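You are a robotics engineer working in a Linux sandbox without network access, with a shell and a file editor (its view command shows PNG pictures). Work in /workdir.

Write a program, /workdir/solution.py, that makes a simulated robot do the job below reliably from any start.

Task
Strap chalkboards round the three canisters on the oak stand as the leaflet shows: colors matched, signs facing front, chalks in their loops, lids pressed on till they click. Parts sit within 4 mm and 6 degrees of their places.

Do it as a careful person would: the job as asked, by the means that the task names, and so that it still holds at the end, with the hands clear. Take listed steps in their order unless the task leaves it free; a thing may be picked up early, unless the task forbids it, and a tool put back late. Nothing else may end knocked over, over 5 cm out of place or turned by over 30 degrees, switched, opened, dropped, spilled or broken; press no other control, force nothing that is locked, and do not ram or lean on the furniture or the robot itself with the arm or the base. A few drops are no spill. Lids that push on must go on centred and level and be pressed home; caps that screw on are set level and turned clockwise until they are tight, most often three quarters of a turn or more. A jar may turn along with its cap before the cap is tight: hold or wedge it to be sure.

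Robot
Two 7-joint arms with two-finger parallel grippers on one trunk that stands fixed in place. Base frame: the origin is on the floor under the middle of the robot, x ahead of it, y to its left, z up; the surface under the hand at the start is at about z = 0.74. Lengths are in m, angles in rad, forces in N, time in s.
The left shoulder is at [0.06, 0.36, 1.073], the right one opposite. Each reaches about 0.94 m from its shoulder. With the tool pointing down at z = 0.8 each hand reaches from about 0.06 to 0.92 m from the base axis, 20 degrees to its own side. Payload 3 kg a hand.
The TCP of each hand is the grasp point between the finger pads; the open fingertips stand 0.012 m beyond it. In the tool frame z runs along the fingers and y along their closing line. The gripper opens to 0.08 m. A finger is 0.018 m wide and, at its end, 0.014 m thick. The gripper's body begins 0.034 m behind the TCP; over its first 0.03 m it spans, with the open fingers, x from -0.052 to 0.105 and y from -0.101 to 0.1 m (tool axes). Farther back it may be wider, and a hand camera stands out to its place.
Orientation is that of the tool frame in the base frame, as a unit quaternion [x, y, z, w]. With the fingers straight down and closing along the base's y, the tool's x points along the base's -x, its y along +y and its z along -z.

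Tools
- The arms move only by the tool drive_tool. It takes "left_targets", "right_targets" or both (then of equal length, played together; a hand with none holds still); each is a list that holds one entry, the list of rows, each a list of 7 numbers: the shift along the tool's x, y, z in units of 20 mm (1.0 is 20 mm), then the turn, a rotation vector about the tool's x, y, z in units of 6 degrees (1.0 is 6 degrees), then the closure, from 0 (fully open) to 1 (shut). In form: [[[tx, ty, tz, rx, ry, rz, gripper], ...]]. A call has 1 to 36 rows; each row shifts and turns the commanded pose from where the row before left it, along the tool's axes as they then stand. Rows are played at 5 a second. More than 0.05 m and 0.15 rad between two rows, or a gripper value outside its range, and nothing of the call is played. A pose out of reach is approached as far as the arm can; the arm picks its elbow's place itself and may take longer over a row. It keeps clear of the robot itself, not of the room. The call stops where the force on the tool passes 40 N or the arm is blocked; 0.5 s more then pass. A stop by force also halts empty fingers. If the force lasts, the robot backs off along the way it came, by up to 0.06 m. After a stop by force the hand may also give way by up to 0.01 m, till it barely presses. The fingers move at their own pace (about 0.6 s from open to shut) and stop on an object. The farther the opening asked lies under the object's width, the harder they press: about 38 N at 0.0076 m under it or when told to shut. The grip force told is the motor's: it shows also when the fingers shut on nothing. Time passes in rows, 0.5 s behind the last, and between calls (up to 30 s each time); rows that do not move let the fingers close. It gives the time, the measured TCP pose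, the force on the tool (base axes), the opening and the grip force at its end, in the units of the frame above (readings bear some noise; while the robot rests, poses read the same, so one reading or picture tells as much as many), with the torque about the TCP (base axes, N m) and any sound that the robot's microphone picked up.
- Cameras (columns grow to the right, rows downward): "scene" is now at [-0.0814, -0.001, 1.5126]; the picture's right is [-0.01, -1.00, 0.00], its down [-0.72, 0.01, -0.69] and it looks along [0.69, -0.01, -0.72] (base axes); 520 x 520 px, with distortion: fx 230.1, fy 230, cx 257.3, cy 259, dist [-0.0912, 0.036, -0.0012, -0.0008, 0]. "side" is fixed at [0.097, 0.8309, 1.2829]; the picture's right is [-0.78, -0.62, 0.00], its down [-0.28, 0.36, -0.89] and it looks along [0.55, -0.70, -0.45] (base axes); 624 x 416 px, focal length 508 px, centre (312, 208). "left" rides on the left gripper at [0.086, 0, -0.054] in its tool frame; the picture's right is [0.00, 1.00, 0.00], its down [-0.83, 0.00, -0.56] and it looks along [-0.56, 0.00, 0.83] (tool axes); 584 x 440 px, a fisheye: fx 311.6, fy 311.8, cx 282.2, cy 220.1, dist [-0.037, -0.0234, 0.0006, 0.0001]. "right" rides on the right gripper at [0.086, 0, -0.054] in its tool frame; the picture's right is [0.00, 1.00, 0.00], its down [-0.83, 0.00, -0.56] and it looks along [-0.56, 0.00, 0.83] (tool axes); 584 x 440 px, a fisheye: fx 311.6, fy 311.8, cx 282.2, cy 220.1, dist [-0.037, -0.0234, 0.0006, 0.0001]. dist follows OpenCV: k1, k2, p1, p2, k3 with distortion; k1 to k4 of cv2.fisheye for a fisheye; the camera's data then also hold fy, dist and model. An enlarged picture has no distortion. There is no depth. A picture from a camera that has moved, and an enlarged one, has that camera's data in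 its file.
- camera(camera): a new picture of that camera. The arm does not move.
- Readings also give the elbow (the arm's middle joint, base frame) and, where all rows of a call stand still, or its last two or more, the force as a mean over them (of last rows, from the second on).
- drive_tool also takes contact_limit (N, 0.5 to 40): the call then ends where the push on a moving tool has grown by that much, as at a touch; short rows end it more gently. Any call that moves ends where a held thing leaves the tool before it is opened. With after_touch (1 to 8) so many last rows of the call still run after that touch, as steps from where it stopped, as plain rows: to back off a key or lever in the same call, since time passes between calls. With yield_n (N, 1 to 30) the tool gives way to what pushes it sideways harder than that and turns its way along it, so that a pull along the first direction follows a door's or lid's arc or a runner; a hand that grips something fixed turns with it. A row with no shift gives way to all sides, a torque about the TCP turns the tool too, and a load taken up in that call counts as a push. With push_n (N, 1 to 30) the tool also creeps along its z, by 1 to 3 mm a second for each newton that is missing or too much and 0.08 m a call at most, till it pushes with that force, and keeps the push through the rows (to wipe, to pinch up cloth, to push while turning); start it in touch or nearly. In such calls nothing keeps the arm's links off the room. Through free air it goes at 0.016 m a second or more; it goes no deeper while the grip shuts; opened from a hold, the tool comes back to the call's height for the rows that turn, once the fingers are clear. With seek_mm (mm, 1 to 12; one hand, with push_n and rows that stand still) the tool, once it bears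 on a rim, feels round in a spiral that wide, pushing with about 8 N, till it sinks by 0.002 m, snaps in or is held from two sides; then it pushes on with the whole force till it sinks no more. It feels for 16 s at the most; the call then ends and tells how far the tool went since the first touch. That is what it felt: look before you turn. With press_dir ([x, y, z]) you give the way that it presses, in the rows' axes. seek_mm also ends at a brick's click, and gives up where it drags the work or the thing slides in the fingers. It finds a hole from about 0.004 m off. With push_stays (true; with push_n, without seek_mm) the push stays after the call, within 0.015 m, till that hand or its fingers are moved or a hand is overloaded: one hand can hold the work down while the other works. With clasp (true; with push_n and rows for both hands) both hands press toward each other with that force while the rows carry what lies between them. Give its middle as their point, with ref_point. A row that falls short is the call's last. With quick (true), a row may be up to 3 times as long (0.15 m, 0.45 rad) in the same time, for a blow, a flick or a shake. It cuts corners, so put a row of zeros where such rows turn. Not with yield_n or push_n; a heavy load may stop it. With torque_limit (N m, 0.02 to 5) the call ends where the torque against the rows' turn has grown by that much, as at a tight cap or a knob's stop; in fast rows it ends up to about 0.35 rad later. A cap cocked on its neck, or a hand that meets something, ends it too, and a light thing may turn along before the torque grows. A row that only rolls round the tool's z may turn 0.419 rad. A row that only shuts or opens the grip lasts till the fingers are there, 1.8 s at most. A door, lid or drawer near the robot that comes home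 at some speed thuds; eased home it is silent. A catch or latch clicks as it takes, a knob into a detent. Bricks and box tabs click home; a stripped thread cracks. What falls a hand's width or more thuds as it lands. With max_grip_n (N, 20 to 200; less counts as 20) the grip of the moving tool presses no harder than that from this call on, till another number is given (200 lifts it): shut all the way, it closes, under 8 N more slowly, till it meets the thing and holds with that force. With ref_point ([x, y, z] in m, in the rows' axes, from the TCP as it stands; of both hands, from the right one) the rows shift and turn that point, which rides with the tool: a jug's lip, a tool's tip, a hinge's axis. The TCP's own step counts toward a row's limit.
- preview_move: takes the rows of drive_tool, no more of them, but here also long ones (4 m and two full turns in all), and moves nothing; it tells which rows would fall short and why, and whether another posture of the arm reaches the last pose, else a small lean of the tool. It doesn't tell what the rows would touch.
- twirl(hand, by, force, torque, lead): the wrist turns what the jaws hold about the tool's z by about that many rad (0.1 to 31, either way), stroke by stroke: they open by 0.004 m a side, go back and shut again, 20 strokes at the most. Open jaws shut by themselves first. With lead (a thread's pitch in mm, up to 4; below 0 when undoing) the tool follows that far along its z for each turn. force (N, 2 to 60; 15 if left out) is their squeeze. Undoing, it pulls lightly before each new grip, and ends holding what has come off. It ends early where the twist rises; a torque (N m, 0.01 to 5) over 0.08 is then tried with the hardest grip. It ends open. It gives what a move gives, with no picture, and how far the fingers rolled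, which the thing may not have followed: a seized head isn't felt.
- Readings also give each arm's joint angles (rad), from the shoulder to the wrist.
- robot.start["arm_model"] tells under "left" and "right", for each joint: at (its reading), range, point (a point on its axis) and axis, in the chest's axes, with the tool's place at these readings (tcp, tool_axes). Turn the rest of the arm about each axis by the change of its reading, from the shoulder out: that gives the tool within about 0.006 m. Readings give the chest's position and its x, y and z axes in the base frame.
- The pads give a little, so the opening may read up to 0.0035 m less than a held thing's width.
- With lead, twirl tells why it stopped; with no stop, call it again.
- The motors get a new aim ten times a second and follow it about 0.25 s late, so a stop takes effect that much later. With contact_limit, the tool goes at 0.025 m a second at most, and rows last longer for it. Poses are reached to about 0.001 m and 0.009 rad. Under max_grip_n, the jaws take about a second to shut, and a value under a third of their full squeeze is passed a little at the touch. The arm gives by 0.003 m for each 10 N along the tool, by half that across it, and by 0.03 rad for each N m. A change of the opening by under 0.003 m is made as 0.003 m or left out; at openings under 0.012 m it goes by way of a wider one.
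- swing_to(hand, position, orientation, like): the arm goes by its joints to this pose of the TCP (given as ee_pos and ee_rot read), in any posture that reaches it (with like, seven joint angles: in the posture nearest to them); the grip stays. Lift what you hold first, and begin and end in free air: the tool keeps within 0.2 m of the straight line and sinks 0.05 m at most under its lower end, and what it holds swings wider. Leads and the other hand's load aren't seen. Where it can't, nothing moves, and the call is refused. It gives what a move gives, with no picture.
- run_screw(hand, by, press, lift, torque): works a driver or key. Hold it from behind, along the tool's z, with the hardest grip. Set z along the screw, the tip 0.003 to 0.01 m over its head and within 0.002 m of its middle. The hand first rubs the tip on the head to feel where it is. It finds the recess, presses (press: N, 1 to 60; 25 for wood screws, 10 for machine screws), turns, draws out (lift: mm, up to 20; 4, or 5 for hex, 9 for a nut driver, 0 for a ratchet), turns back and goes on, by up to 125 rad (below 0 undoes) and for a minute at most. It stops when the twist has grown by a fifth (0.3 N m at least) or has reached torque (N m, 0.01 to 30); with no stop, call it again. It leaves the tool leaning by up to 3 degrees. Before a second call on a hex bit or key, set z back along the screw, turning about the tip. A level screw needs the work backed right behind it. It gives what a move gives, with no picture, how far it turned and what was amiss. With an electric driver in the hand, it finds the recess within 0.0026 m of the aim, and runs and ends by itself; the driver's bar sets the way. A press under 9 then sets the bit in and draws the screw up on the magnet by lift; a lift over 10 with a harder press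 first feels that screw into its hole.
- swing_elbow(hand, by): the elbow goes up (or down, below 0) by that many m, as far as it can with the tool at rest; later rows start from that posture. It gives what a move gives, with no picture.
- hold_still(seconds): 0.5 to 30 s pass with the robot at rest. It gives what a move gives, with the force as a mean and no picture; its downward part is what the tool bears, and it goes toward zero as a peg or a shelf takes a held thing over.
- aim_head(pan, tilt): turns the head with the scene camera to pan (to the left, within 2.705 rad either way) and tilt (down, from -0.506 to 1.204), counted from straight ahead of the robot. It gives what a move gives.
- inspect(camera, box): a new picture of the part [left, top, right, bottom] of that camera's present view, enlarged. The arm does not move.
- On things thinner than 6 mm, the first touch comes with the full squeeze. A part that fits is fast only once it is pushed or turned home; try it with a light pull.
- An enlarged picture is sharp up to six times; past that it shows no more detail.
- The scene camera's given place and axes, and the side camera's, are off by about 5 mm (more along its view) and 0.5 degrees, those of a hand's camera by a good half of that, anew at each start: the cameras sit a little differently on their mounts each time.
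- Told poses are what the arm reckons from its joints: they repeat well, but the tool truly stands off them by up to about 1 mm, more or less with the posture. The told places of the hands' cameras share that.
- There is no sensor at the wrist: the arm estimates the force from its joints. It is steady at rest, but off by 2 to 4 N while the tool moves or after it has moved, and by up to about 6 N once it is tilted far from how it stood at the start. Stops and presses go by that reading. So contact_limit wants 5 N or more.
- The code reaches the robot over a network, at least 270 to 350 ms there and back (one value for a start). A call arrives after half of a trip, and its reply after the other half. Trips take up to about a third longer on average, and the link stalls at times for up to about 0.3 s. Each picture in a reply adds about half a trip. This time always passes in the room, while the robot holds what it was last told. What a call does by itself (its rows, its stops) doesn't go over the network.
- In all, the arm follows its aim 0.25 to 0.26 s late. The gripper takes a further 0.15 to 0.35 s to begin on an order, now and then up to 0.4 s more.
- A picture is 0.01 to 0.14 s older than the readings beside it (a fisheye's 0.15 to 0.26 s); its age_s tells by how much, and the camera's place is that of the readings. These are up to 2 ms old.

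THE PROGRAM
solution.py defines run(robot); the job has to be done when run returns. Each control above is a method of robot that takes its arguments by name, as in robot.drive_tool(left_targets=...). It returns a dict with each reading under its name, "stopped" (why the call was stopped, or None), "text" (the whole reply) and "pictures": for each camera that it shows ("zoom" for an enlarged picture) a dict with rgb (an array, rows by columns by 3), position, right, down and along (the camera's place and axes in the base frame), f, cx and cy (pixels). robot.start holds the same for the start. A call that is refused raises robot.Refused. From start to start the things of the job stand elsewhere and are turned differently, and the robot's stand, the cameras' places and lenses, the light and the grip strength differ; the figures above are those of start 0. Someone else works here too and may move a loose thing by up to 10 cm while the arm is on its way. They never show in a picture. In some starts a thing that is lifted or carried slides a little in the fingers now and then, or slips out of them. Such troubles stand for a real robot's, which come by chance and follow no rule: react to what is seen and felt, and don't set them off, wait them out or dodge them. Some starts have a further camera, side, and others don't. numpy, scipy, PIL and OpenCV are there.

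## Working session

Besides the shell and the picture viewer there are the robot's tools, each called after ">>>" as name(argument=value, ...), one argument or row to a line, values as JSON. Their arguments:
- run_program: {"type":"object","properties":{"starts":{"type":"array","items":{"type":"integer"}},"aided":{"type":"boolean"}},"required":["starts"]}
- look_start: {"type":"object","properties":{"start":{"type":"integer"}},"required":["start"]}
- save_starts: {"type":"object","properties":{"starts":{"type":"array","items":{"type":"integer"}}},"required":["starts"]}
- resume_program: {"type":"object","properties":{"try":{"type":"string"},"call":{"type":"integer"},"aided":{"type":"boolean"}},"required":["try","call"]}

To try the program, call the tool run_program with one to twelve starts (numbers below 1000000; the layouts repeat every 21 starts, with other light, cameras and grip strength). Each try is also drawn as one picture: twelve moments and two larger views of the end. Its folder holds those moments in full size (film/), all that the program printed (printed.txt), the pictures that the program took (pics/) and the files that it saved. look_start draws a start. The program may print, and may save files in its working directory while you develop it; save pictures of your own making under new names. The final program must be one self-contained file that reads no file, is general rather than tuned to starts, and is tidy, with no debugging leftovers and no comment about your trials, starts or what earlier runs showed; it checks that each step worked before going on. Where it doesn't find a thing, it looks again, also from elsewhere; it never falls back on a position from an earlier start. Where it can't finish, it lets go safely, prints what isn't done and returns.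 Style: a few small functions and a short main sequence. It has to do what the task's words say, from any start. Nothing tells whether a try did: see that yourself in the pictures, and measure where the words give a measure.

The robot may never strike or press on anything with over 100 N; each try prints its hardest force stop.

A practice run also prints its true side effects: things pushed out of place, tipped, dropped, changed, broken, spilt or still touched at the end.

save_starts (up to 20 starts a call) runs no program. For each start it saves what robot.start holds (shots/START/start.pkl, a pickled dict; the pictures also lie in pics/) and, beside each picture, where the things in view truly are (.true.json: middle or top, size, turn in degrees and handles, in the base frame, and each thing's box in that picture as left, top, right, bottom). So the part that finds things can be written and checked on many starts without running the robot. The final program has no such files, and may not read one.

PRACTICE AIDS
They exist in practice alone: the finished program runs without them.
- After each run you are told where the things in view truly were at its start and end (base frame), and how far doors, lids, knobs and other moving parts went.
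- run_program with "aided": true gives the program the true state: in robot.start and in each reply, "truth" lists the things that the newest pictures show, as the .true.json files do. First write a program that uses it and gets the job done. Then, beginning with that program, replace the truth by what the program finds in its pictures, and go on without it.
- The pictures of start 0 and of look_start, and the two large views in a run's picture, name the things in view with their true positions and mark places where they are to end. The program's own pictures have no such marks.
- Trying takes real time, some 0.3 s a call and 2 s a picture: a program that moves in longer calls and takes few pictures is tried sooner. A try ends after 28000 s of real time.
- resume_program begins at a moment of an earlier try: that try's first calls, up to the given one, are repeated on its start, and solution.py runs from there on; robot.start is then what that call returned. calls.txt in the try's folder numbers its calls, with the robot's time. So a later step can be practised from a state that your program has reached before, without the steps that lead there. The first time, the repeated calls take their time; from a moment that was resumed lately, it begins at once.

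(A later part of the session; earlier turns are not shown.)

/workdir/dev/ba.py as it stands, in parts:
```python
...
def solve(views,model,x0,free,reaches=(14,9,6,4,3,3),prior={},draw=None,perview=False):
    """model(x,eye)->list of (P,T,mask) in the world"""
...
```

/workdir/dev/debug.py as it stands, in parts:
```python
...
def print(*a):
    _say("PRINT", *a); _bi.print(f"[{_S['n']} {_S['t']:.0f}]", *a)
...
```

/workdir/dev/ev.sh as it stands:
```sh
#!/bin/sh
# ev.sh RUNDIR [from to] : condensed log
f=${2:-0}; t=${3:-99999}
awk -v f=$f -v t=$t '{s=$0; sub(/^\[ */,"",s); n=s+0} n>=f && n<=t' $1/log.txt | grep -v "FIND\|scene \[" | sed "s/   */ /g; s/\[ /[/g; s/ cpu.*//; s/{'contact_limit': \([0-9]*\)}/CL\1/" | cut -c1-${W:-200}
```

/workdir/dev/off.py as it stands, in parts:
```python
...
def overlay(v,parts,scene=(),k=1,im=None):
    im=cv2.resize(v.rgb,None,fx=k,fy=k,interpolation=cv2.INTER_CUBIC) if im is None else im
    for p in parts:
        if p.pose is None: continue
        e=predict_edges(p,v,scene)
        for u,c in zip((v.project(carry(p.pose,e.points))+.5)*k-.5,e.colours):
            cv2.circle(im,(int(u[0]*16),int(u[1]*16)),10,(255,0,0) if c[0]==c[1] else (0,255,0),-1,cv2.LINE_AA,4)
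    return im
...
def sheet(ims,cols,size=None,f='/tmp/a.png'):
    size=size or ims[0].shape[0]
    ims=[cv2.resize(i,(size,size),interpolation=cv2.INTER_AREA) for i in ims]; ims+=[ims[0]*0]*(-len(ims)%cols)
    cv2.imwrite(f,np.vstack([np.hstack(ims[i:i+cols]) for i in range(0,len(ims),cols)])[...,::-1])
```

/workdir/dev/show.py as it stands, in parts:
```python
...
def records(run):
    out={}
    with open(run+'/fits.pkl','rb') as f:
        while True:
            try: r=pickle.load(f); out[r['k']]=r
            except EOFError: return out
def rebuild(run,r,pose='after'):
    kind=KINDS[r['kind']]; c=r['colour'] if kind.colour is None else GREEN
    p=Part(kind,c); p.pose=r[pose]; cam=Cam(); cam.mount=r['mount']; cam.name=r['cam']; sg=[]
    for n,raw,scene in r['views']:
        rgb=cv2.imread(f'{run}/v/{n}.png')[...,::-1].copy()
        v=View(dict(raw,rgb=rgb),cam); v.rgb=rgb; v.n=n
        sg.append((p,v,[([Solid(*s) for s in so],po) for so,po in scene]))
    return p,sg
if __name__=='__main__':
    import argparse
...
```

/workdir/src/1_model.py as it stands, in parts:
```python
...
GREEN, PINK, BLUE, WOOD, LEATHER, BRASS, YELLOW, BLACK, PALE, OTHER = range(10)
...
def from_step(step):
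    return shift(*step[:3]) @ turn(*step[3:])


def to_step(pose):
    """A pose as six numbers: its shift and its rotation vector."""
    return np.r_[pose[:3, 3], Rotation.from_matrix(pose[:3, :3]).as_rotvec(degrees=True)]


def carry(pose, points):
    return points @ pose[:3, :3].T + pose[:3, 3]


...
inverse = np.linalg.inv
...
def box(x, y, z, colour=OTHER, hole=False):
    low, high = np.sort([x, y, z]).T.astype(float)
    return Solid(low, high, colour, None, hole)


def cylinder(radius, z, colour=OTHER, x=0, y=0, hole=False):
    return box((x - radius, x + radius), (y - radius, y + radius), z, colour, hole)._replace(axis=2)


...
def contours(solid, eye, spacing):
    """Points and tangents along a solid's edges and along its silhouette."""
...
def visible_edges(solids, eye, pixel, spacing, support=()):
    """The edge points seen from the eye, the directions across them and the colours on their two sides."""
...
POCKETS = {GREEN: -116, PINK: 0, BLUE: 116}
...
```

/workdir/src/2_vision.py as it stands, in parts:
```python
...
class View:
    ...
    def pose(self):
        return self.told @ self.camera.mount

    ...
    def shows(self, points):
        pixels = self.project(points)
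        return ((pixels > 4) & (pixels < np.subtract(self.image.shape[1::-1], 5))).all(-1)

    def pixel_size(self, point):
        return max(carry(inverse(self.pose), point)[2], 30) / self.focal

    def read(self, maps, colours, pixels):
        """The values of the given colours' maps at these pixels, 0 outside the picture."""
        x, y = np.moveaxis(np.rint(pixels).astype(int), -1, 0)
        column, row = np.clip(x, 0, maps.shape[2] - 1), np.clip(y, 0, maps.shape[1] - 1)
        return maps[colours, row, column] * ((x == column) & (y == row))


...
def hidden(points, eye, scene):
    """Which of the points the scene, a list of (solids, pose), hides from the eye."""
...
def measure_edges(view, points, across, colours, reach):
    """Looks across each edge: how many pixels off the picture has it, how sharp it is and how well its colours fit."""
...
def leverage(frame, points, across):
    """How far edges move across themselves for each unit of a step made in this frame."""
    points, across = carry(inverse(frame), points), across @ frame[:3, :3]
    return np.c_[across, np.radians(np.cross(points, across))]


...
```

View /tmp/a.png

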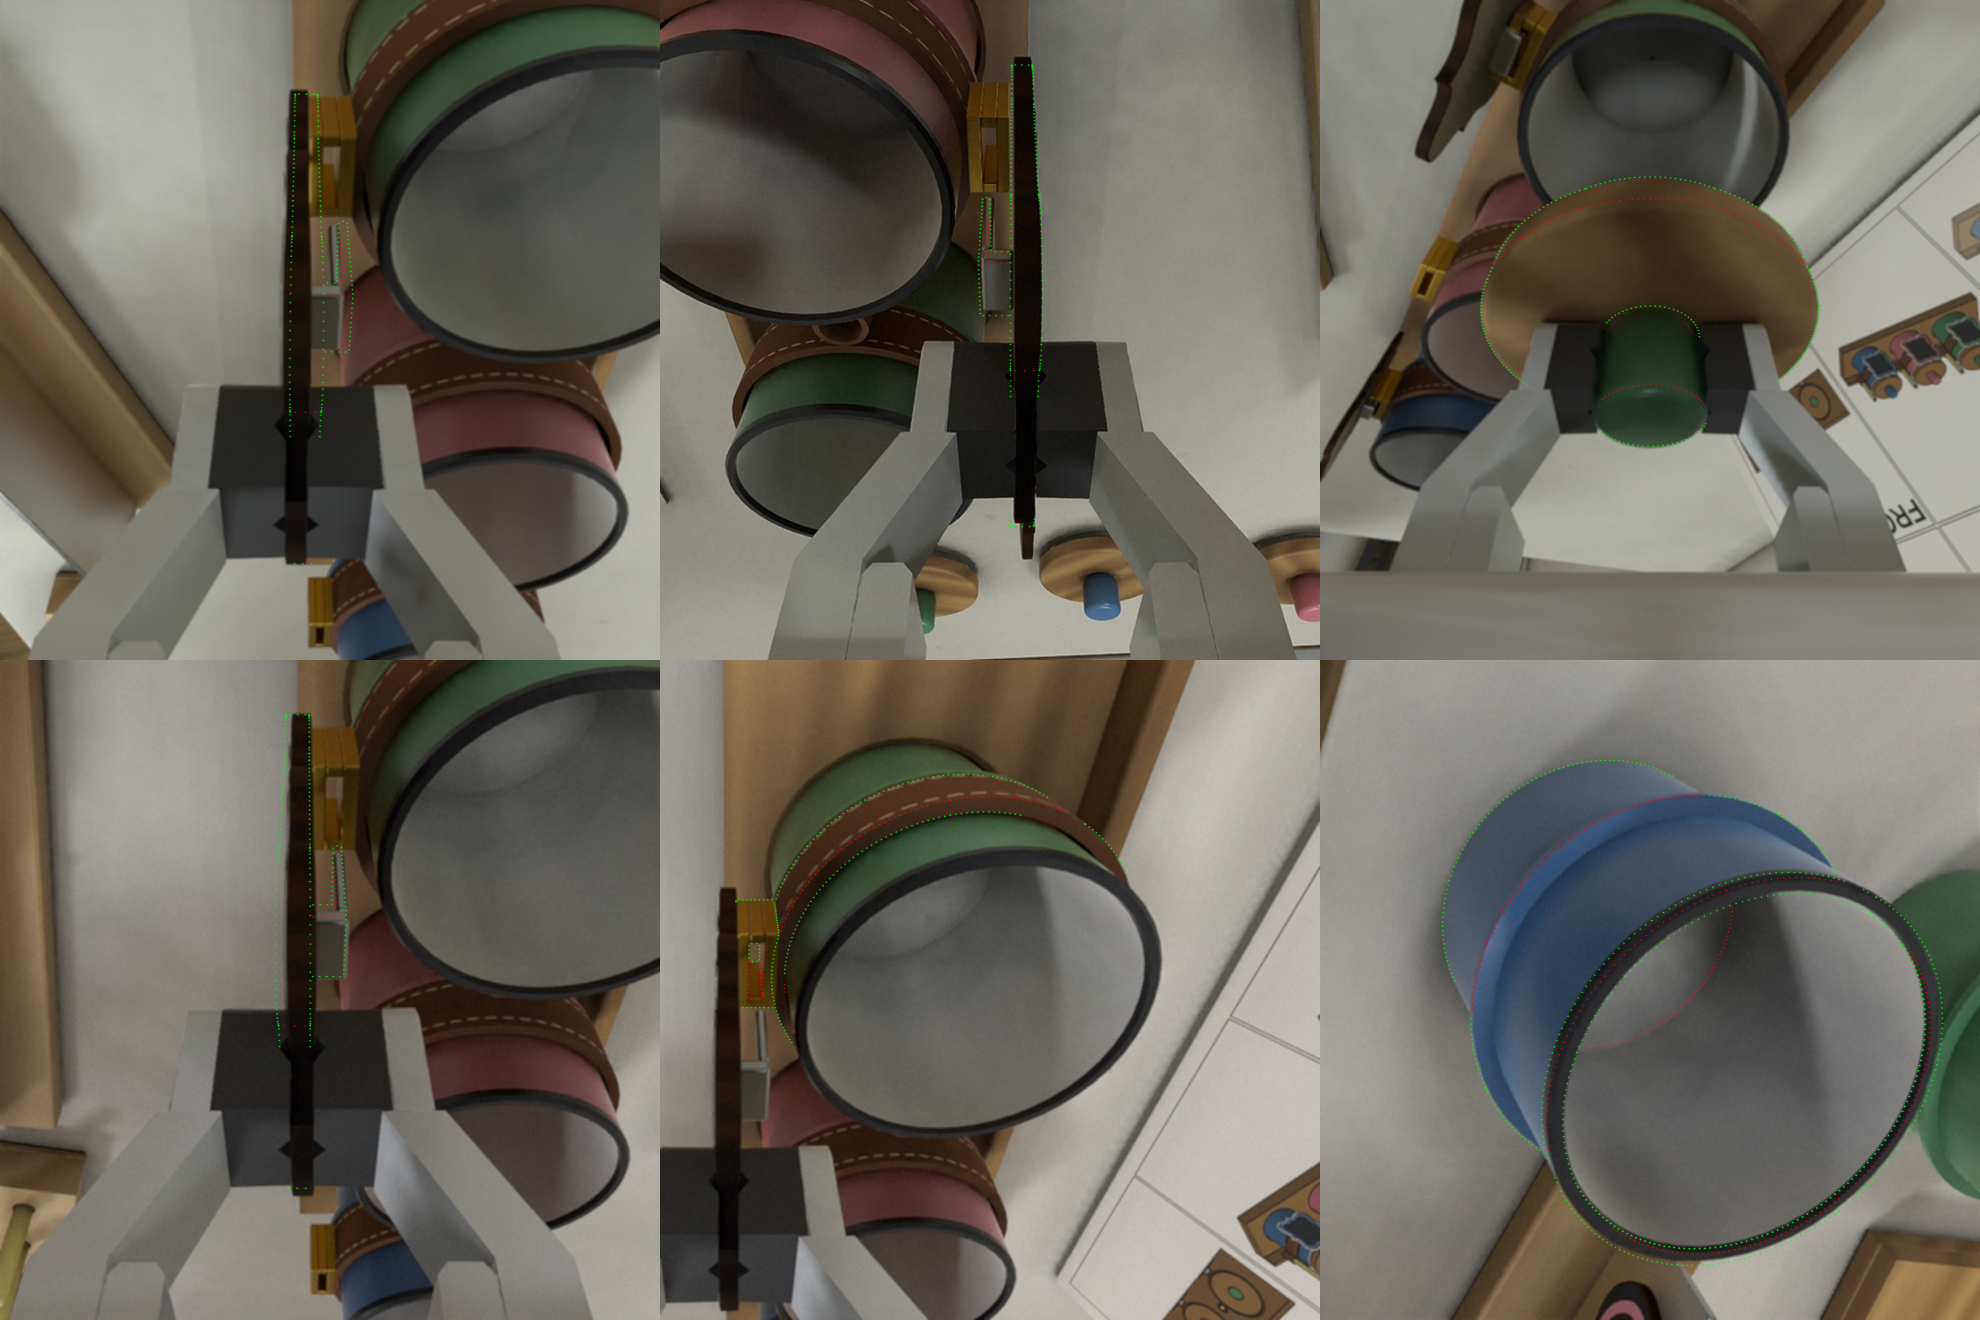

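```bash
cd /workdir && cat > dev/dims.py <<'E'
# dims.py KIND RUNDIR... : joint fit of model dimensions and poses over the logged hand-camera fits
exec(open('/workdir/dev/show.py').read().split("if __name__")[0])
exec(open('/workdir/dev/dimmodels.py').read())
def edges_idx(solids,eye,pixel,spacing):
    idx=np.concatenate([np.full(len(c[0]),i) for i,s in enumerate(solids) for c in contours(s,eye,spacing)])
    allp=np.concatenate([c[0] for s in solids for c in contours(s,eye,spacing)])
    pts,ac,col=visible_edges(solids,eye,pixel,spacing)
    from scipy.spatial import cKDTree
    return pts,ac,col,idx[cKDTree(allp).query(pts)[1]] if len(pts) else np.zeros(0,int)
kind=sys.argv[1]; fn,P=MODELS[kind]; names=list(P); x=np.array([P[n] for n in names],float); x0=x.copy()
items=[]
for run in sys.argv[2:]:
    seen=set(); per={}
    for k,r in records(run).items():
        key=tuple(v[0] for v in r['views'])
        if r['kind']!=kind or r['cam']=='scene' or r['share']<0.4 or key in seen: continue
        if len(key)==1 and r['slack']==(6,6,0.7,0.4,0.4,6) and abs(r['before'][2,3]-round(r['before'][2,3]/5)*5)<0.07: continue
        if len(key)>3 and r['reach']>6: continue
        tag=(r['colour'],r['slack']); per[tag]=per.get(tag,0)+1
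        if per[tag]>3: continue
        seen.add(key); p,sg=rebuild(run,r,'after'); items.append([p,sg,r,np.zeros(6),np.zeros(6)]); 
        items[-1][3]=to_step(inverse(r['frame'])@p.pose@inverse(r['before'])@r['frame'])
print(len(items),'records'); n=len(x)
for it in range(8):
    H=np.diag(np.full(n,1/1.0**2)); g=-(x-x0)/1.0**2; back=[]; stat={}
    for item in items:
        p,sg,r,moved,mm=item; mk=lambda v:fn(r['colour'],**dict(zip(names,v))); S=p.solids=mk(x)
        LH=lambda S:np.array([[s.low,s.high] for s in S]); base=LH(S); D=np.array([LH(mk(x+0.01*e))-base for e in np.eye(n)])/0.01
        A=[];E_=[];W=[]
        for _,v,sc in sg:
            eye,pixel=v.pose[:3,3],v.pixel_size(p.pose[:3,3])
            pts,ac,col,idx=edges_idx(S,carry(inverse(p.pose),eye),pixel,max(1.0,3*pixel))
            if len(pts)<8: continue
            sides=carry(p.pose,np.concatenate([pts-3*pixel*ac,pts+3*pixel*ac])); keep=(v.shows(sides)&~hidden(sides,eye,sc)).reshape(2,-1).all(0)
            pts,ac,col,idx=pts[keep],ac[keep],col[keep],idx[keep]
            if len(pts)<8: continue
            wp,wa=carry(p.pose,pts),ac@p.pose[:3,:3].T
            off,sh,ma=measure_edges(v,wp,wa,col,int(max(4,(1.6 if it<4 else 0.9)/pixel)))
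            scale=v.focal/carry(inverse(v.pose),wp)[:,2]
            t=(pts-base[idx,0])/(base[idx,1]-base[idx,0]+1e-9)
            J=np.einsum('npk,pk->pn',D[:,idx,0]*(1-t)+D[:,idx,1]*t,ac)
            e=off/scale; A.append(np.c_[J,leverage(r['frame'],wp,wa),-leverage(v.pose,wp,wa)]); E_.append(e); W.append(sh*np.sqrt(ma)/(1+(e/(0.6 if it<4 else 0.3))**2)*2)
            if it==7:
                for i,c,ee,s_ in zip(idx,col,e,sh): stat.setdefault((i,*sorted(c)),[]).append((abs(ee),s_))
        if not A: back.append(None); continue
        A,E_,W=np.vstack(A),np.concatenate(E_),np.concatenate(W); W/=max(W.sum()/300,1)
        N=(A.T*W)@A; b=(A.T*W)@E_; st=1/np.maximum(np.r_[r['slack'],.5,.5,.7,.1,.1,.1],1e-3)**2
        Npp=N[n:,n:]+np.diag(st); bp=b[n:]-st*np.r_[moved,mm]; K=np.linalg.solve(Npp,N[n:,:n]); k0=np.linalg.solve(Npp,bp)
        H+=N[:n,:n]-N[:n,n:]@K; g+=b[:n]-N[:n,n:]@k0; back.append((K,k0))
    dx=np.linalg.solve(H,g); x+=dx
    for item,bk in zip(items,back):
        if bk is None: continue
        s=bk[1]-bk[0]@dx; p,sg,r=item[:3]; item[3]=item[3]+s[:6]; item[4]=item[4]+s[6:]; p.pose=r['frame']@from_step(s[:6])@inverse(r['frame'])@p.pose
        c=sg[0][1].camera; c.mount=c.mount@from_step(s[6:])
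sd=np.sqrt(np.diag(np.linalg.inv(H)))
print(', '.join(f'{a}={b:.2f}({c:.2f})' for a,b,c in zip(names,x,sd)))
print('  '.join(f"{tuple(map(int,k))}:n{len(v)} e{np.median([a for a,_ in v]):.2f} s{np.mean([b for _,b in v]):.1f}" for k,v in sorted(stat.items()) if len(v)>12*len(items)/4))
for sl in {i[2]['slack'] for i in items}: print(sl,np.mean([i[3] for i in items if i[2]['slack']==sl],0),np.mean([i[4] for i in items if i[2]['slack']==sl],0)[:3])
pick=items[::max(len(items)//6,1)][:6]; sheet([overlay(i[1][0][1],[i[0]],i[1][0][2],k=2) for i in pick],3,640)
E
cat > dev/dimmodels.py <<'E'
def _can(c,R,z0,zb,Rb,zt,Rf,f0,f1,Ri,zi,fl):
    return [cylinder(R,(z0,zb),c),cylinder(Rf,(f0,f1),c),cylinder(Rb,(zb,zt),BLACK),cylinder(Ri,(zi,zt),BLACK,hole=True),cylinder(Ri,(fl,zi),PALE,hole=True)]
def _lid(c,R,z0,z1,Rk,k0,k1):
    return [cylinder(35,(0,7),WOOD),cylinder(R,(z0,z1),WOOD),cylinder(Rk,(k0,k1),c)]
def _strap(c,R,z0,zt,Rl,lx,l0,bx,b0,b1,bz0,bz1,Ri,Rh,sx,s0,s1):
    return [cylinder(R,(z0,zt),LEATHER),cylinder(Rl,(l0,zt),LEATHER,lx),box((-bx,bx),(b0,b1),(bz0,bz1),BRASS),cylinder(Ri,(0,zt+.3),LEATHER,hole=True),cylinder(Rh,(2,zt+.3),LEATHER,lx,hole=True),box((-sx,sx),(s0,s1),(-1,bz1),BRASS,hole=True)]
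def _board(c,t,cx,cy0,cy1,cz0,cz1,tz,s1,c1,r1,s2,c2,r2,s3,c3,r3,kb,kp):
    solids=[box((-cx,cx),(t,cy1),(cz0,cz1),PALE),box((-cx,cx),(cy0,cy1),(tz,cz0),PALE)]
    for *sizes,y,paint in [(s1,c1,r1,(-t,t),BLACK),(s2,c2,r2,(-t-.02,-t),c),(s3,c3,r3,(-t-.04,-t-.02),BLACK)]:
        side,corner,radius=np.multiply(sizes,{GREEN:1,BLUE:kb/30,PINK:kp/30}[c])
        solids+=[box((-x,x),y,(-z,z),paint) for x,z in ((side,corner),(corner,side))]
        for x,z in product((-corner,corner),repeat=2): solids.append(box((x-radius,x+radius),y,(z-radius,z+radius),paint)._replace(axis=1))
    return solids
def _stand(c,X,Y0,Y1,z0,z1,r0,rz,rx,R,py,pz):
    return [box((-X,X),(Y0,Y1),(z0,z1),WOOD),box((-rx,rx),(r0,Y1),(z1,rz),WOOD),*(cylinder(R,(pz,z1),WOOD,x,py,hole=True) for x in POCKETS.values())]
MODELS={'canister':(_can,dict(R=39.9,z0=.6,zb=86.6,Rb=39.95,zt=89.3,Rf=44.1,f0=50.6,f1=51.4,Ri=37.1,zi=87.8,fl=3)),
'lid':(_lid,dict(R=40.4,z0=7.6,z1=14.4,Rk=11.8,k0=16.3,k1=35.2)),
'strap':(_strap,dict(R=44.25,z0=1,zt=18,Rl=8.4,lx=52.6,l0=.5,bx=11.15,b0=-53.1,b1=-43,bz0=0,bz1=18,Ri=41,Rh=6.45,sx=8.3,s0=-50.1,s1=-46.4)),
'chalkboard':(_board,dict(t=1.7,cx=7,cy0=6.2,cy1=7.7,cz0=-.5,cz1=2.5,tz=-17,s1=28.8,c1=19.7,r1=11.6,s2=26.1,c2=16,r2=12.25,s3=23.1,c3=16,r3=9.2,kb=31.2,kp=32.4)),
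'chalk':(lambda c,R,z1:[cylinder(R,(0,z1),YELLOW)],dict(R=5,z1=61.8)),
'stand':(_stand,dict(X=186,Y0=-60,Y1=60,z0=.5,z1=18,r0=52,rz=35.7,rx=186,R=41.7,py=-4,pz=10))}
E
R="runs/009_start3 runs/009_start12 runs/010_start3 runs/010_start12"; (for k in canister strap chalk; do echo == $k; python3 dev/dims.py $k $R; done > /tmp/o1 2>&1 &  for k in lid stand; do echo == $k; python3 dev/dims.py $k $R; done > /tmp/o2 2>&1; wait); cat /tmp/o1 /tmp/o2; python3 dev/dims.py chalkboard $R
```

```text
== canister
46 records
R=39.96(0.09), z0=0.71(0.36), zb=86.47(0.19), Rb=39.68(0.05), zt=89.51(0.17), Rf=44.00(0.05), f0=51.18(0.20), f1=51.19(0.20), Ri=37.08(0.04), zi=87.88(0.17), fl=3.41(0.27)
(0, 0, 9):n418 e0.14 s0.9  (0, 1, 9):n417 e0.09 s0.9  (0, 2, 2):n163 e0.19 s1.0  (0, 2, 9):n2818 e0.20 s0.8  (1, 0, 0):n854 e0.07 s0.7  (1, 0, 9):n1041 e0.07 s1.0  (1, 1, 1):n850 e0.06 s0.8  (1, 1, 9):n1270 e0.07 s1.0  (1, 2, 2):n4046 e0.13 s0.9  (1, 2, 9):n5605 e0.10 s1.0  (2, 0, 7):n574 e0.06 s1.0  (2, 1, 7):n752 e0.05 s1.0  (2, 2, 7):n3071 e0.15 s1.0  (2, 7, 7):n3302 e0.43 s0.7  (2, 7, 9):n9573 e0.17 s1.0  (3, 7, 7):n6248 e0.31 s0.8  (3, 7, 8):n13654 e0.09 s0.9  (4, 7, 8):n9461 e0.07 s1.0  (4, 8, 8):n6022 e0.12 s0.6
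(0.6, 0.4, 0.6, 1, 1.2, 0.6) [-0.05 -0.14  0.08  0.14  0.17  0.03] [ 0.22  0.   -0.12]
(4, 4, 1, 0.6, 0.6, 3) [-0.04 -0.09  0.15  0.05 -0.07  0.  ] [ 0.   -0.02  0.06]
(20, 20, 20, 0.3, 0.3, 10) [ 0.05  0.   -0.11  0.   -0.03 -0.  ] [0.02 0.03 0.19]
(6, 6, 0.7, 0.4, 0.4, 6) [-0.64 -0.1   0.1   0.01  0.11 -0.  ] [ 0.   -0.03  0.08]
(2, 2, 1.5, 2, 2, 3) [-0.08  0.04  0.21 -0.13  0.13  0.  ] [-0.01 -0.02  0.03]
== strap
48 records
R=44.21(0.05), z0=1.26(0.24), zt=18.16(0.15), Rl=8.38(0.03), lx=52.56(0.07), l0=0.45(0.36), bx=11.05(0.05), b0=-52.58(0.09), b1=-42.76(0.09), bz0=0.33(0.29), bz1=18.26(0.16), Ri=40.94(0.16), Rh=6.36(0.08), sx=8.28(0.07), s0=-49.88(0.10), s1=-46.04(0.09)
(0, 4, 4):n2465 e0.13 s0.9  (0, 4, 9):n12268 e0.06 s1.0  (1, 4, 4):n1196 e0.10 s0.9  (1, 4, 9):n3361 e0.07 s1.0  (2, 4, 5):n945 e0.10 s0.9  (2, 5, 5):n687 e0.21 s1.0  (2, 5, 9):n2414 e0.12 s1.0  (3, 4, 4):n219 e0.07 s1.0  (4, 4, 4):n733 e0.16 s0.8  (5, 5, 5):n2696 e0.19 s0.9  (5, 5, 9):n148 e0.11 s1.0
(0.6, 0.4, 0.6, 1, 1.2, 0.6) [ 0.02 -0.    0.14 -0.02 -0.34  0.08] [ 0.    0.06 -0.15]
(20, 20, 20, 0.3, 0.3, 10) [-0.01 -0.07 -0.17  0.03  0.01  0.09] [0.02 0.01 0.2 ]
(4, 4, 1, 0.6, 0.6, 3) [-0.14 -0.04 -0.11 -0.13 -0.06 -0.  ] [ 0.    0.01 -0.05]
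(6, 6, 0.7, 0.4, 0.4, 6) [ 0.36  0.13  0.11  0.1  -0.01 -0.24] [-0.   -0.02  0.1 ]
(3, 0.4, 3, 1, 6, 0.6) [-0.02  0.04  0.38 -0.07  0.14  0.13] [-0.07  0.   -0.02]
(2, 2, 1.5, 2, 2, 3) [ 0.07  0.34 -0.05 -0.    0.11 -0.11] [-0.01  0.02  0.01]
== chalk
26 records
R=5.04(0.02), z1=61.18(0.26)
(0, 6, 6):n344 e0.17 s0.4  (0, 6, 9):n2851 e0.04 s0.9
(4, 4, 0.7, 1.5, 1.5, 6) [ 0.96  0.11 -0.02  0.08  0.15  0.  ] [-0.   -0.01 -0.03]
(3, 0.4, 3, 1, 6, 0.6) [ 0.51 -0.05  0.34 -0.25 -1.45 -0.  ] [0.08 0.02 0.  ]
(0.6, 0.4, 0.6, 1, 1.2, 0.6) [-0.24  0.12 -0.22  0.01 -0.92  0.  ] [-0.19 -0.22  0.06]
(2, 2, 1.5, 2, 2, 3) [-0.49  0.45 -0.12  0.16 -0.28  0.  ] [-0.03  0.03  0.01]
== lid
53 records
R=40.37(0.06), z0=7.07(0.16), z1=14.34(0.15), Rk=11.89(0.03), k0=17.00(0.18), k1=34.98(0.14)
(1, 3, 3):n4156 e0.24 s0.5  (1, 3, 9):n11445 e0.06 s0.9  (2, 0, 0):n856 e0.35 s0.5  (2, 0, 3):n1929 e0.17 s0.7  (2, 0, 9):n590 e0.18 s1.0  (2, 1, 1):n374 e0.31 s0.5  (2, 1, 3):n922 e0.19 s0.8  (2, 1, 9):n228 e0.24 s1.0  (2, 2, 2):n302 e0.49 s0.4  (2, 2, 3):n1065 e0.21 s0.8
(6, 6, 0.7, 0.4, 0.4, 6) [ 0.98 -1.3  -0.13  0.06 -0.14 -0.  ] [ 0.01  0.04 -0.11]
(3, 0.4, 3, 1, 6, 0.6) [-0.09 -0.   -0.68  0.23 -0.   -0.  ] [ 0.   -0.01  0.03]
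(0.6, 0.4, 0.6, 1, 1.2, 0.6) [-0.07 -0.03 -0.26  0.12 -0.01 -0.  ] [ 0.05 -0.14  0.24]
(2, 2, 1.5, 2, 2, 3) [-0.09 -1.09 -0.08 -0.42 -0.21  0.  ] [ 0.07  0.01 -0.01]
== stand
12 records
X=185.88(0.24), Y0=-59.89(0.49), Y1=59.99(0.51), z0=-0.49(0.75), z1=18.33(0.38), r0=52.75(0.49), rz=35.16(0.38), rx=185.69(0.28), R=41.34(0.18), py=-4.64(0.49), pz=9.66(0.42)
(0, 3, 3):n90 e0.32 s0.9  (0, 3, 9):n1175 e0.18 s1.0  (1, 3, 3):n285 e0.12 s1.0  (1, 3, 9):n168 e0.11 s1.0  (2, 3, 3):n112 e0.25 s1.0  (3, 3, 3):n231 e0.40 s0.9  (4, 3, 3):n223 e0.33 s1.0
(4, 4, 1, 0.6, 0.6, 3) [ 0.04  0.27 -0.13  0.07 -0.03 -0.07] [ 0.01  0.02 -0.05]
32 records
t=1.80(0.02), cx=6.42(0.08), cy0=6.51(0.07), cy1=7.62(0.06), cz0=-0.06(0.21), cz1=2.94(0.13), tz=-16.27(0.40), s1=29.52(0.11), c1=19.95(0.12), r1=11.79(0.13), s2=26.42(0.09), c2=16.53(0.13), r2=11.80(0.13), s3=23.35(0.09), c3=16.38(0.13), r3=8.89(0.13), kb=31.19(0.12), kp=32.29(0.11)
(0, 8, 8):n212 e0.13 s0.9  (0, 8, 9):n805 e0.12 s0.9  (1, 8, 8):n216 e0.18 s1.0  (1, 8, 9):n834 e0.18 s1.0  (2, 7, 7):n204 e0.17 s0.8  (2, 7, 9):n2109 e0.14 s0.9  (3, 7, 7):n526 e0.16 s0.7  (3, 7, 9):n1467 e0.14 s0.9  (4, 7, 9):n875 e0.13 s1.0  (5, 7, 7):n419 e0.27 s0.7  (5, 7, 9):n1688 e0.09 s1.0  (6, 7, 9):n1066 e0.12 s1.0  (7, 7, 7):n513 e0.27 s0.7  (7, 7, 9):n1734 e0.08 s1.0  (8, 0, 7):n336 e0.23 s0.8  (8, 1, 7):n440 e0.24 s0.7  (8, 2, 7):n240 e0.20 s0.7  (9, 0, 7):n168 e0.20 s0.8  (9, 1, 7):n220 e0.20 s0.8  (9, 2, 7):n120 e0.21 s0.8  (10, 0, 7):n177 e0.09 s1.0  (10, 1, 7):n240 e0.07 s1.0  (10, 2, 7):n142 e0.08 s1.0  (11, 0, 7):n208 e0.07 s1.0  (11, 1, 7):n280 e0.07 s1.0  (11, 2, 7):n162 e0.08 s1.0  (12, 0, 7):n179 e0.09 s1.0  (12, 1, 7):n245 e0.09 s1.0  (12, 2, 7):n143 e0.08 s1.0  (13, 0, 7):n208 e0.07 s1.0  (13, 1, 7):n281 e0.07 s1.0  (13, 2, 7):n163 e0.07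 s1.0  (14, 0, 7):n336 e0.19 s0.8  (14, 1, 7):n460 e0.25 s0.8  (14, 2, 7):n264 e0.20 s0.8  (15, 0, 7):n168 e0.15 s0.8  (15, 1, 7):n230 e0.17 s0.8  (15, 2, 7):n132 e0.17 s0.8  (16, 0, 7):n149 e0.09 s1.0  (16, 1, 7):n205 e0.10 s1.0  (16, 2, 7):n120 e0.11 s1.0  (17, 0, 7):n166 e0.09 s1.0  (17, 1, 7):n227 e0.09 s1.0  (17, 2, 7):n130 e0.07 s1.0  (18, 0, 7):n150 e0.07 s1.0  (18, 1, 7):n209 e0.13 s1.0  (18, 2, 7):n117 e0.08 s1.0  (19, 0, 7):n166 e0.09 s1.0  (19, 1, 7):n227 e0.08 s1.0  (19, 2, 7):n131 e0.08 s1.0
(4, 4, 0.7, 1.5, 1.5, 6) [-0.5   0.64 -0.22  0.27  0.08 -0.22] [ 0.    0.13 -0.04]
(3, 0.4, 3, 1, 6, 0.6) [ 0.51  0.22  0.11 -0.03  0.38  0.18] [-0.35  0.01  0.01]
(0.6, 0.4, 0.6, 1, 1.2, 0.6) [ 0.05  0.05  0.   -0.04  0.14 -0.07] [-0.08  0.03  0.04]
(2, 2, 1.5, 2, 2, 3) [ 0.85  0.17 -0.02  2.79  0.    0.99] [0.01 0.03 0.04]
```

View /tmp/a.png

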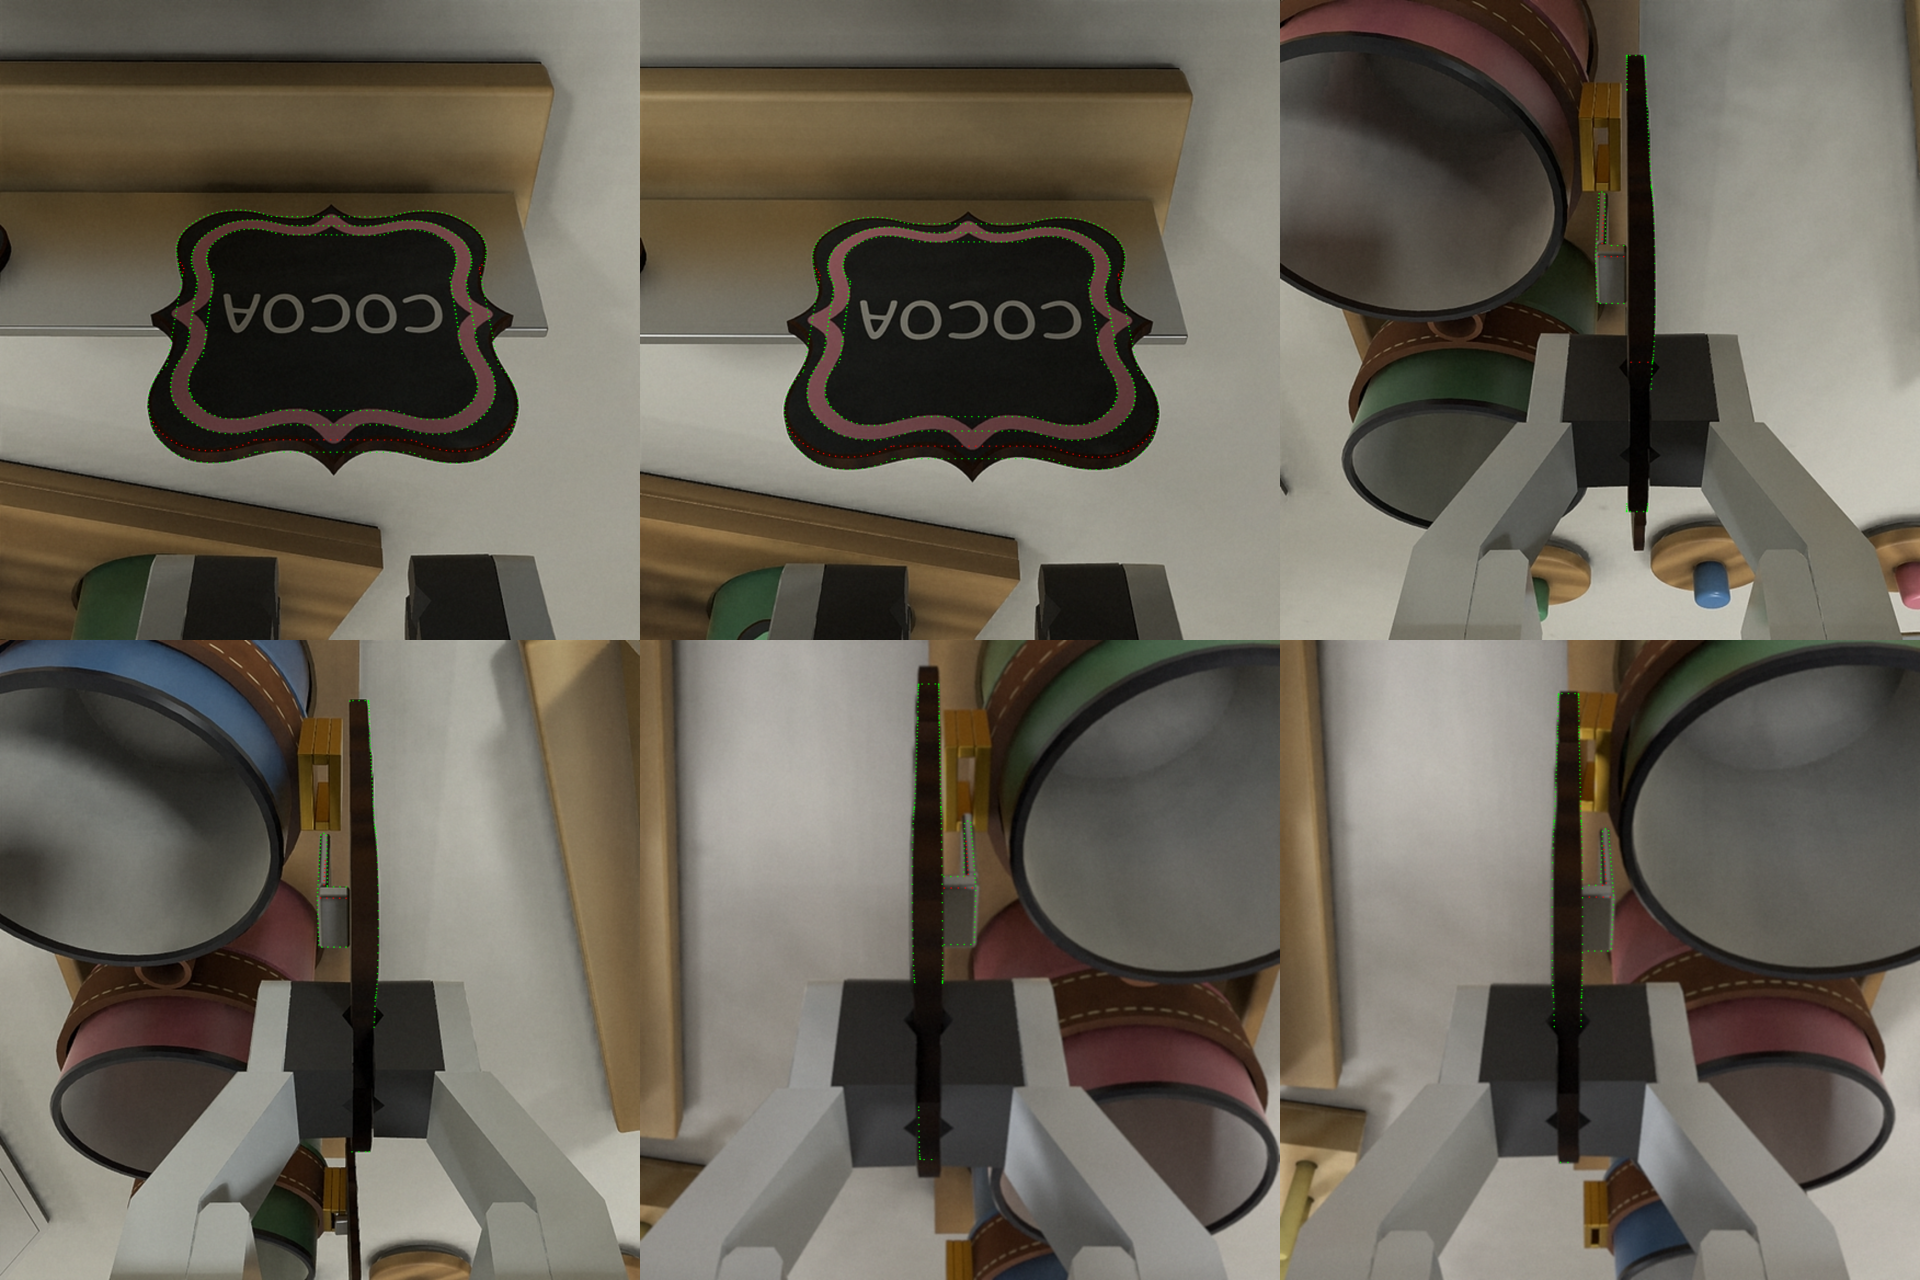

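```bash
cd /workdir && W=175 dev/ev.sh runs/010_start12 256 276 | grep -v SURVEY; W=175 dev/ev.sh runs/010_start3 708 718 | grep -v SURVEY; grep "heard\|CL\|contact_limit': [1-4][0-9]" runs/010_start12/log.txt | sed 's/   */ /g' | grep -v "limit': [68]" | cut -c1-110,180-330
```

```text
[256 534.8] drive l 1 [520.7 -88.9 859. ] F [-2.6 0.4 -0.2] gap 16.1 
[257 536.9] drive l 6 [520.7 -88.9 832.4] F [-2. -1.5 1.5] gap 16.1 CL8 
[258 539.3] drive l 5 [520.2 -88.9 832.2] F [-2.5 -1.2 1. ] gap 3.1 
[259 541.0] drive l 4 [520.2 -88.9 877.3] F [-1.7 -1.4 0.5] gap 3.1 
[260 544.9] drive l 14 [665.6 85.4 891.3] F [-1.2 -1.1 0.7] gap 3.1 [-0.1 0.7 0.6 1.7 -0.5 0.9 -0.9] 
[261 544.9] fit#345 chalkboard (green) left [261] share 0.51 moved [-0.32 0.79 -0.11 -0.06 -0.04 0.42] at [665.74 84.25 859.31 -0.85 -0.89 -90.88]
[261 544.9] fit#346 chalkboard (green) left [261] share 0.59 moved [-3.17 0.8 3.71 0.4 -1.44 0.73] at [665.44 80.56 855.59 -2.31 -1.64 -91.17]
[262 544.9] fit#347 strap (green) left [262] share 0.73 moved [-0.34 0.36 0.37 -0.09 0.16 -0.14] at [719.95 84.89 801.71 -0.62 -0.25 -90.31]
[263 547.5] drive l 1 [665.2 87.2 885.5] F [-3.6 -1.6 15.7] gap 3.1 
[264 548.6] drive l 1 [663.9 87.6 883.5] F [-9. -1.5 28.1] gap 3.6 
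[265 549.8] drive l 1 [664.6 88.2 881.1] F [-11.2 -1.2 35. ] gap 4.3 
[266 551.2] drive l 1 [664.5 88.4 880. ] F [-3.6 -0.4 8.3] gap 3.1 STOP row 1 (left hand): the force on the tool passed its limit at 40 ['stops so far: 1, the hardest at 40 N'
[267 554.9] drive l 14 [520.7 -88.9 873.6] F [-2.5 -0.7 0.6] gap 3.1 [0.2 0.7 0.7 1.8 -0.5 0.8 -0.6] ['stops so far: 1, the hardest at 40 N']
[268 556.0] drive l 1 [520.7 -88.6 876.7] F [-2.8 -0.9 0.3] gap 3.1 ['stops so far: 1, the hardest at 40 N']
[269 557.1] drive l 1 [520.2 -88.4 857.8] F [-2.9 0.1 -0.2] gap 3.1 ['stops so far: 1, the hardest at 40 N']
[270 558.2] drive l 1 [520.4 -88.2 857.8] F [-2.8 0.1 -0.2] gap 3.1 ['stops so far: 1, the hardest at 40 N']
[271 559.3] drive l 1 [520.6 -88.2 858.9] F [-2.8 -0.2 -0.1] gap 3.1 ['stops so far: 1, the hardest at 40 N']
[272 560.4] drive l 1 [520.5 -88.4 858.7] F [-2.4 0.1 0.3] gap 3.1 ['stops so far: 1, the hardest at 40 N']
[273 564.1] drive l 14 [520.7 -89.4 831.1] F [-2.8 -1.2 1.7] gap 3.1 CL6 ['stops so far: 1, the hardest at 40 N']
[273 564.1] LOWER True off [-0. -0.5 -1.3]
[274 566.4] drive l 5 [520.7 -89.3 831.1] F [-2.2 -1.1 1.5] gap 16.3 ['stops so far: 1, the hardest at 40 N']
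[275 568.2] drive l 4 [520.5 -88.9 885.5] F [-1.7 0.5 1.6] gap 16.3 ['stops so far: 1, the hardest at 40 N']
[275 568.2] PRINT Setback: the left arm was stopped: stopped in row 1 (left hand): the force on the tool passed its limit at 40 N (the readings are from after the stop); the c
[276 573.9] drive l 24 [297.3 699.2 1097.8] F [-2.4 0.2 0.6] gap 16.3 [-0.9 -0.4 -0. 2.4 -0. 1.1 -0.9] ['stops so far: 1, the hardest at 40 N']
[708 1444.8] drive l 6 [670.7 380.5 770.2] F [-1.2 -0.2 -0.7] gap 35.5 CL8 
[709 1447.0] drive l 5 [670.6 380. 770.5] F [-1.6 -0.6 -0.7] gap 22.6 
[710 1448.7] drive l 4 [669.9 380.9 815.6] F [-1.3 1.3 -1.2] gap 22.6 
[711 1454.7] drive l 25 [733.6 -143.5 898.6] F [-2.3 0.3 -1.4] gap 22.6 [0.9 1.1 -0.6 1. 0.6 0.9 -0.3] 
[712 1454.7] fit#573 lid (blue) left [712] share 0.33 moved [0.1 -0.1 -0.28 0.28 0.04 -0.03] at [733.41 -144.1 867.51 -0.03 0.11 -37.94]
[712 1454.7] fit#574 lid (blue) left [712] share 0.32 moved [0.14 -0.13 -0.31 0.24 0.03 -0.03] at [733.37 -144.08 867.53 -0. 0.08 -37.93]
[713 1460.1] drive l 20 [669.7 380.3 815. ] F [-1.3 0.8 0.4] gap 22.6 [0.5 0.6 -0.6 2. 1.1 0.6 -1.7] 
[714 1461.1] drive l 1 [670.7 380.2 796.6] F [-1.8 -0.1 0.5] gap 22.6 
[715 1464.7] drive l 14 [670.9 379.9 770.4] F [-2.9 -0.3 4.2] gap 22.6 CL6 
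[715 1464.7] LOWER True off [0.2 -0.6 0.2]
[716 1466.7] drive l 5 [671.2 380.1 769.5] F [-1.6 0. 3.4] gap 35.5 
[717 1467.7] drive l 4 [671. 380.2 769.7] F [-1.3 0. 0.5] gap 35.5 STOP row 2 (left hand): the force on the tool passed its limit at 40 ['stops so far: 1, the hardest at 40 N'
[717 1467.7] PRINT Setback: the left arm was stopped: stopped in row 2 (left hand): the force on the tool passed its limit at 40 N (the readings are from after the stop); the 
[718 1472.5] drive l 20 [300.1 701.8 1096.8] F [-0.9 -1.8 -0.2] gap 35.5 [-0. -0.6 -0.8 2.4 -0.5 1.2 -0.6] ['stops so far: 1, the hardest at 40 N']
[322 666.0] drive l 4 [518.8 -90.4 920.7] F [-0.9 -0.8 0.9] gap 16.1 ['heard: thud', 'stops so far: 2, the har
[323 671.6] drive l 24 [ 301.4 700.4 1099.3] F [-2.4 -1.4 -0.8] gap 16.1 [-0.9 -0.4 -0. 2.4 -0. 1.1 -0.9] ['he
[569 1177.3] drive l 34 [719.1 -32.1 863.5] F [-0.1 -1.2 1.1] gap 22.6 {'contact_limit': 15} STOP row 10 (left, the hardest at 40 N', "stopped in row 10 (left hand): the force on the tool changed by as much as was asked; the commanded pose now lies on the row's
[570 1180.7] drive l 34 [719.6 -32.2 863.5] F [-0.8 -0.7 1.8] gap 22.6 {'contact_limit': 21} STOP row 13 (left, the hardest at 40 N', "stopped in row 13 (left hand): the force on the tool changed by as much as was asked; the commanded pose now lies on the row's
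[571 1184.8] drive l 34 [719.6 -31.9 862.1] F [-1.3 0.2 2.8] gap 22.6 {'contact_limit': 27} STOP row 16 (left tops so far: 2, the hardest at 40 N', "stopped in row 16 (left hand): the force on the tool changed by as much as was asked; the commanded pose now lie
```

```bash
cd /workdir && sed -n '715,719p' runs/010_start3/calls.txt | cut -c1-400; grep -n "^\[717" runs/010_start3/log.txt | cut -c1-420;  W=150 dev/ev.sh runs/010_start3 696 700 | grep -v SURVEY; W=150 dev/ev.sh runs/010_start12 312 322 | grep -v SURVEY; ls runs/010_start3/film
```

```text
715 1464.7 s drive_tool
716 1466.7 s drive_tool
717 1467.7 s drive_tool
718 1472.5 s drive_tool
719 1472.8 s inspect
799:[717 1467.7]    drive l 4 [671.  380.2 769.7] F [-1.3  0.   0.5] gap 35.5   STOP row 2 (left hand): the force on the tool passed its limit at 40  ['stops so far: 1, the hardest at 40 N', 'stopped in row 2 (left hand): the force on the tool passed its limit at 40 N (the readings are from after the stop); the commanded pose is now the measured one']
800:[717 1467.7] PRINT Setback: the left arm was stopped: stopped in row 2 (left hand): the force on the tool passed its limit at 40 N (the readings are from after the stop); the commanded pose is now the measured one
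[696 1421.5] drive l 1 [671.2 381.3 795.8] F [-1.1 -0.8 -1.4] gap 22.6 
[697 1422.5] drive l 1 [671.3 381.2 796.1] F [-1.3 -0.8 -1.4] gap 22.6 
[698 1426.1] drive l 14 [671.3 380.5 772.7] F [-1.3 -0.3 -0.3] gap 22.6 CL6 STOP row 14 (left hand): the force on the tool changed by as much as ["sto
[698 1426.1] LOWER True off [0.1 -1.1 2.4]
[699 1428.1] drive l 5 [671.3 380.5 772.8] F [-1.3 -0.2 -0.2] gap 35.5 
[700 1429.7] drive l 4 [670.9 380.9 827.7] F [-0.8 -0.9 -2. ] gap 35.5 
[700 1429.7] PRINT Setback: the lid (blue) does not show in the hand as it should
[312 645.6] drive l 1 [518.5 -90.6 858.5] F [-2.6 -1.7 -0.2] gap 16.1 ['stops so far: 1, the hardest at 40 N']
[313 647.7] drive l 6 [519. -90.5 832.3] F [-1. -0.6 0.4] gap 16.1 CL8 ['stops so far: 1, the hardest at 40 N']
[314 650.0] drive l 5 [518.9 -90.5 832.5] F [-1.2 -0.7 0.5] gap 2.9 ['stops so far: 1, the hardest at 40 N']
[315 651.6] drive l 4 [518.5 -90.1 877.8] F [-1.1 -0.2 0.9] gap 2.9 ['stops so far: 1, the hardest at 40 N']
[316 655.5] drive l 14 [665.8 84.6 892. ] F [-2.2 -2.4 0.8] gap 2.9 [-0.1 0.7 0.6 1.7 -0.5 0.9 -0.9] ['stops so far: 1, the hardest at 40 N']
[317 655.5] fit#373 chalkboard (green) left [317] share 0.47 moved [0. 0.59 0.24 -0.64 0.68 0.58] at [666.2 84.44 859.82 0.58 -0.56 -91. ]
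[317 655.5] fit#374 chalkboard (green) left [317] share 0.52 moved [-1.12 0.77 2.1 -0.58 -0.04 0.27] at [666.35 82.9 857.98 -0.03 -1.07 -90.69]
[318 655.5] fit#375 strap (green) left [318] share 0.42 moved [0.37 -2.98 0.17 0.25 -0.39 -2.77] at [716.97 84.54 801.89 -0.73 -0.78 -93.08]
[319 660.6] drive l 13 [518.9 -90.2 877. ] F [-1.9 -1.7 0.3] gap 2.9 [0.1 0.7 0.7 1.8 -0.6 0.8 -0.6] ['stops so far: 1, the hardest at 40 N']
[320 662.0] drive l 1 [518.6 -89.9 866.6] F [-2.3 -2.1 2.2] gap 3.1 STOP row 1 (left hand): the force on the tool passed its limit at 40 ['stops so fa
[321 664.2] drive l 5 [518.6 -89.9 866.6] F [-2.1 -2.1 1. ] gap 16.1 ['stops so far: 2, the hardest at 40 N']
[322 666.0] drive l 4 [518.8 -90.4 920.7] F [-0.9 -0.8 0.9] gap 16.1 ['heard: thud', 'stops so far: 2, the hardest at 40 N']
[322 666.0] PRINT Setback: the left arm was stopped: stopped in row 1 (left hand): the force on the tool passed its limit at 40 N (the readings are fr
00_0s.png
01_65s.png
02_126s.png
03_183s.png
04_262s.png
05_364s.png
06_567s.png
07_782s.png
08_1026s.png
09_1200s.png
10_1401s.png
11_1587s.png
```

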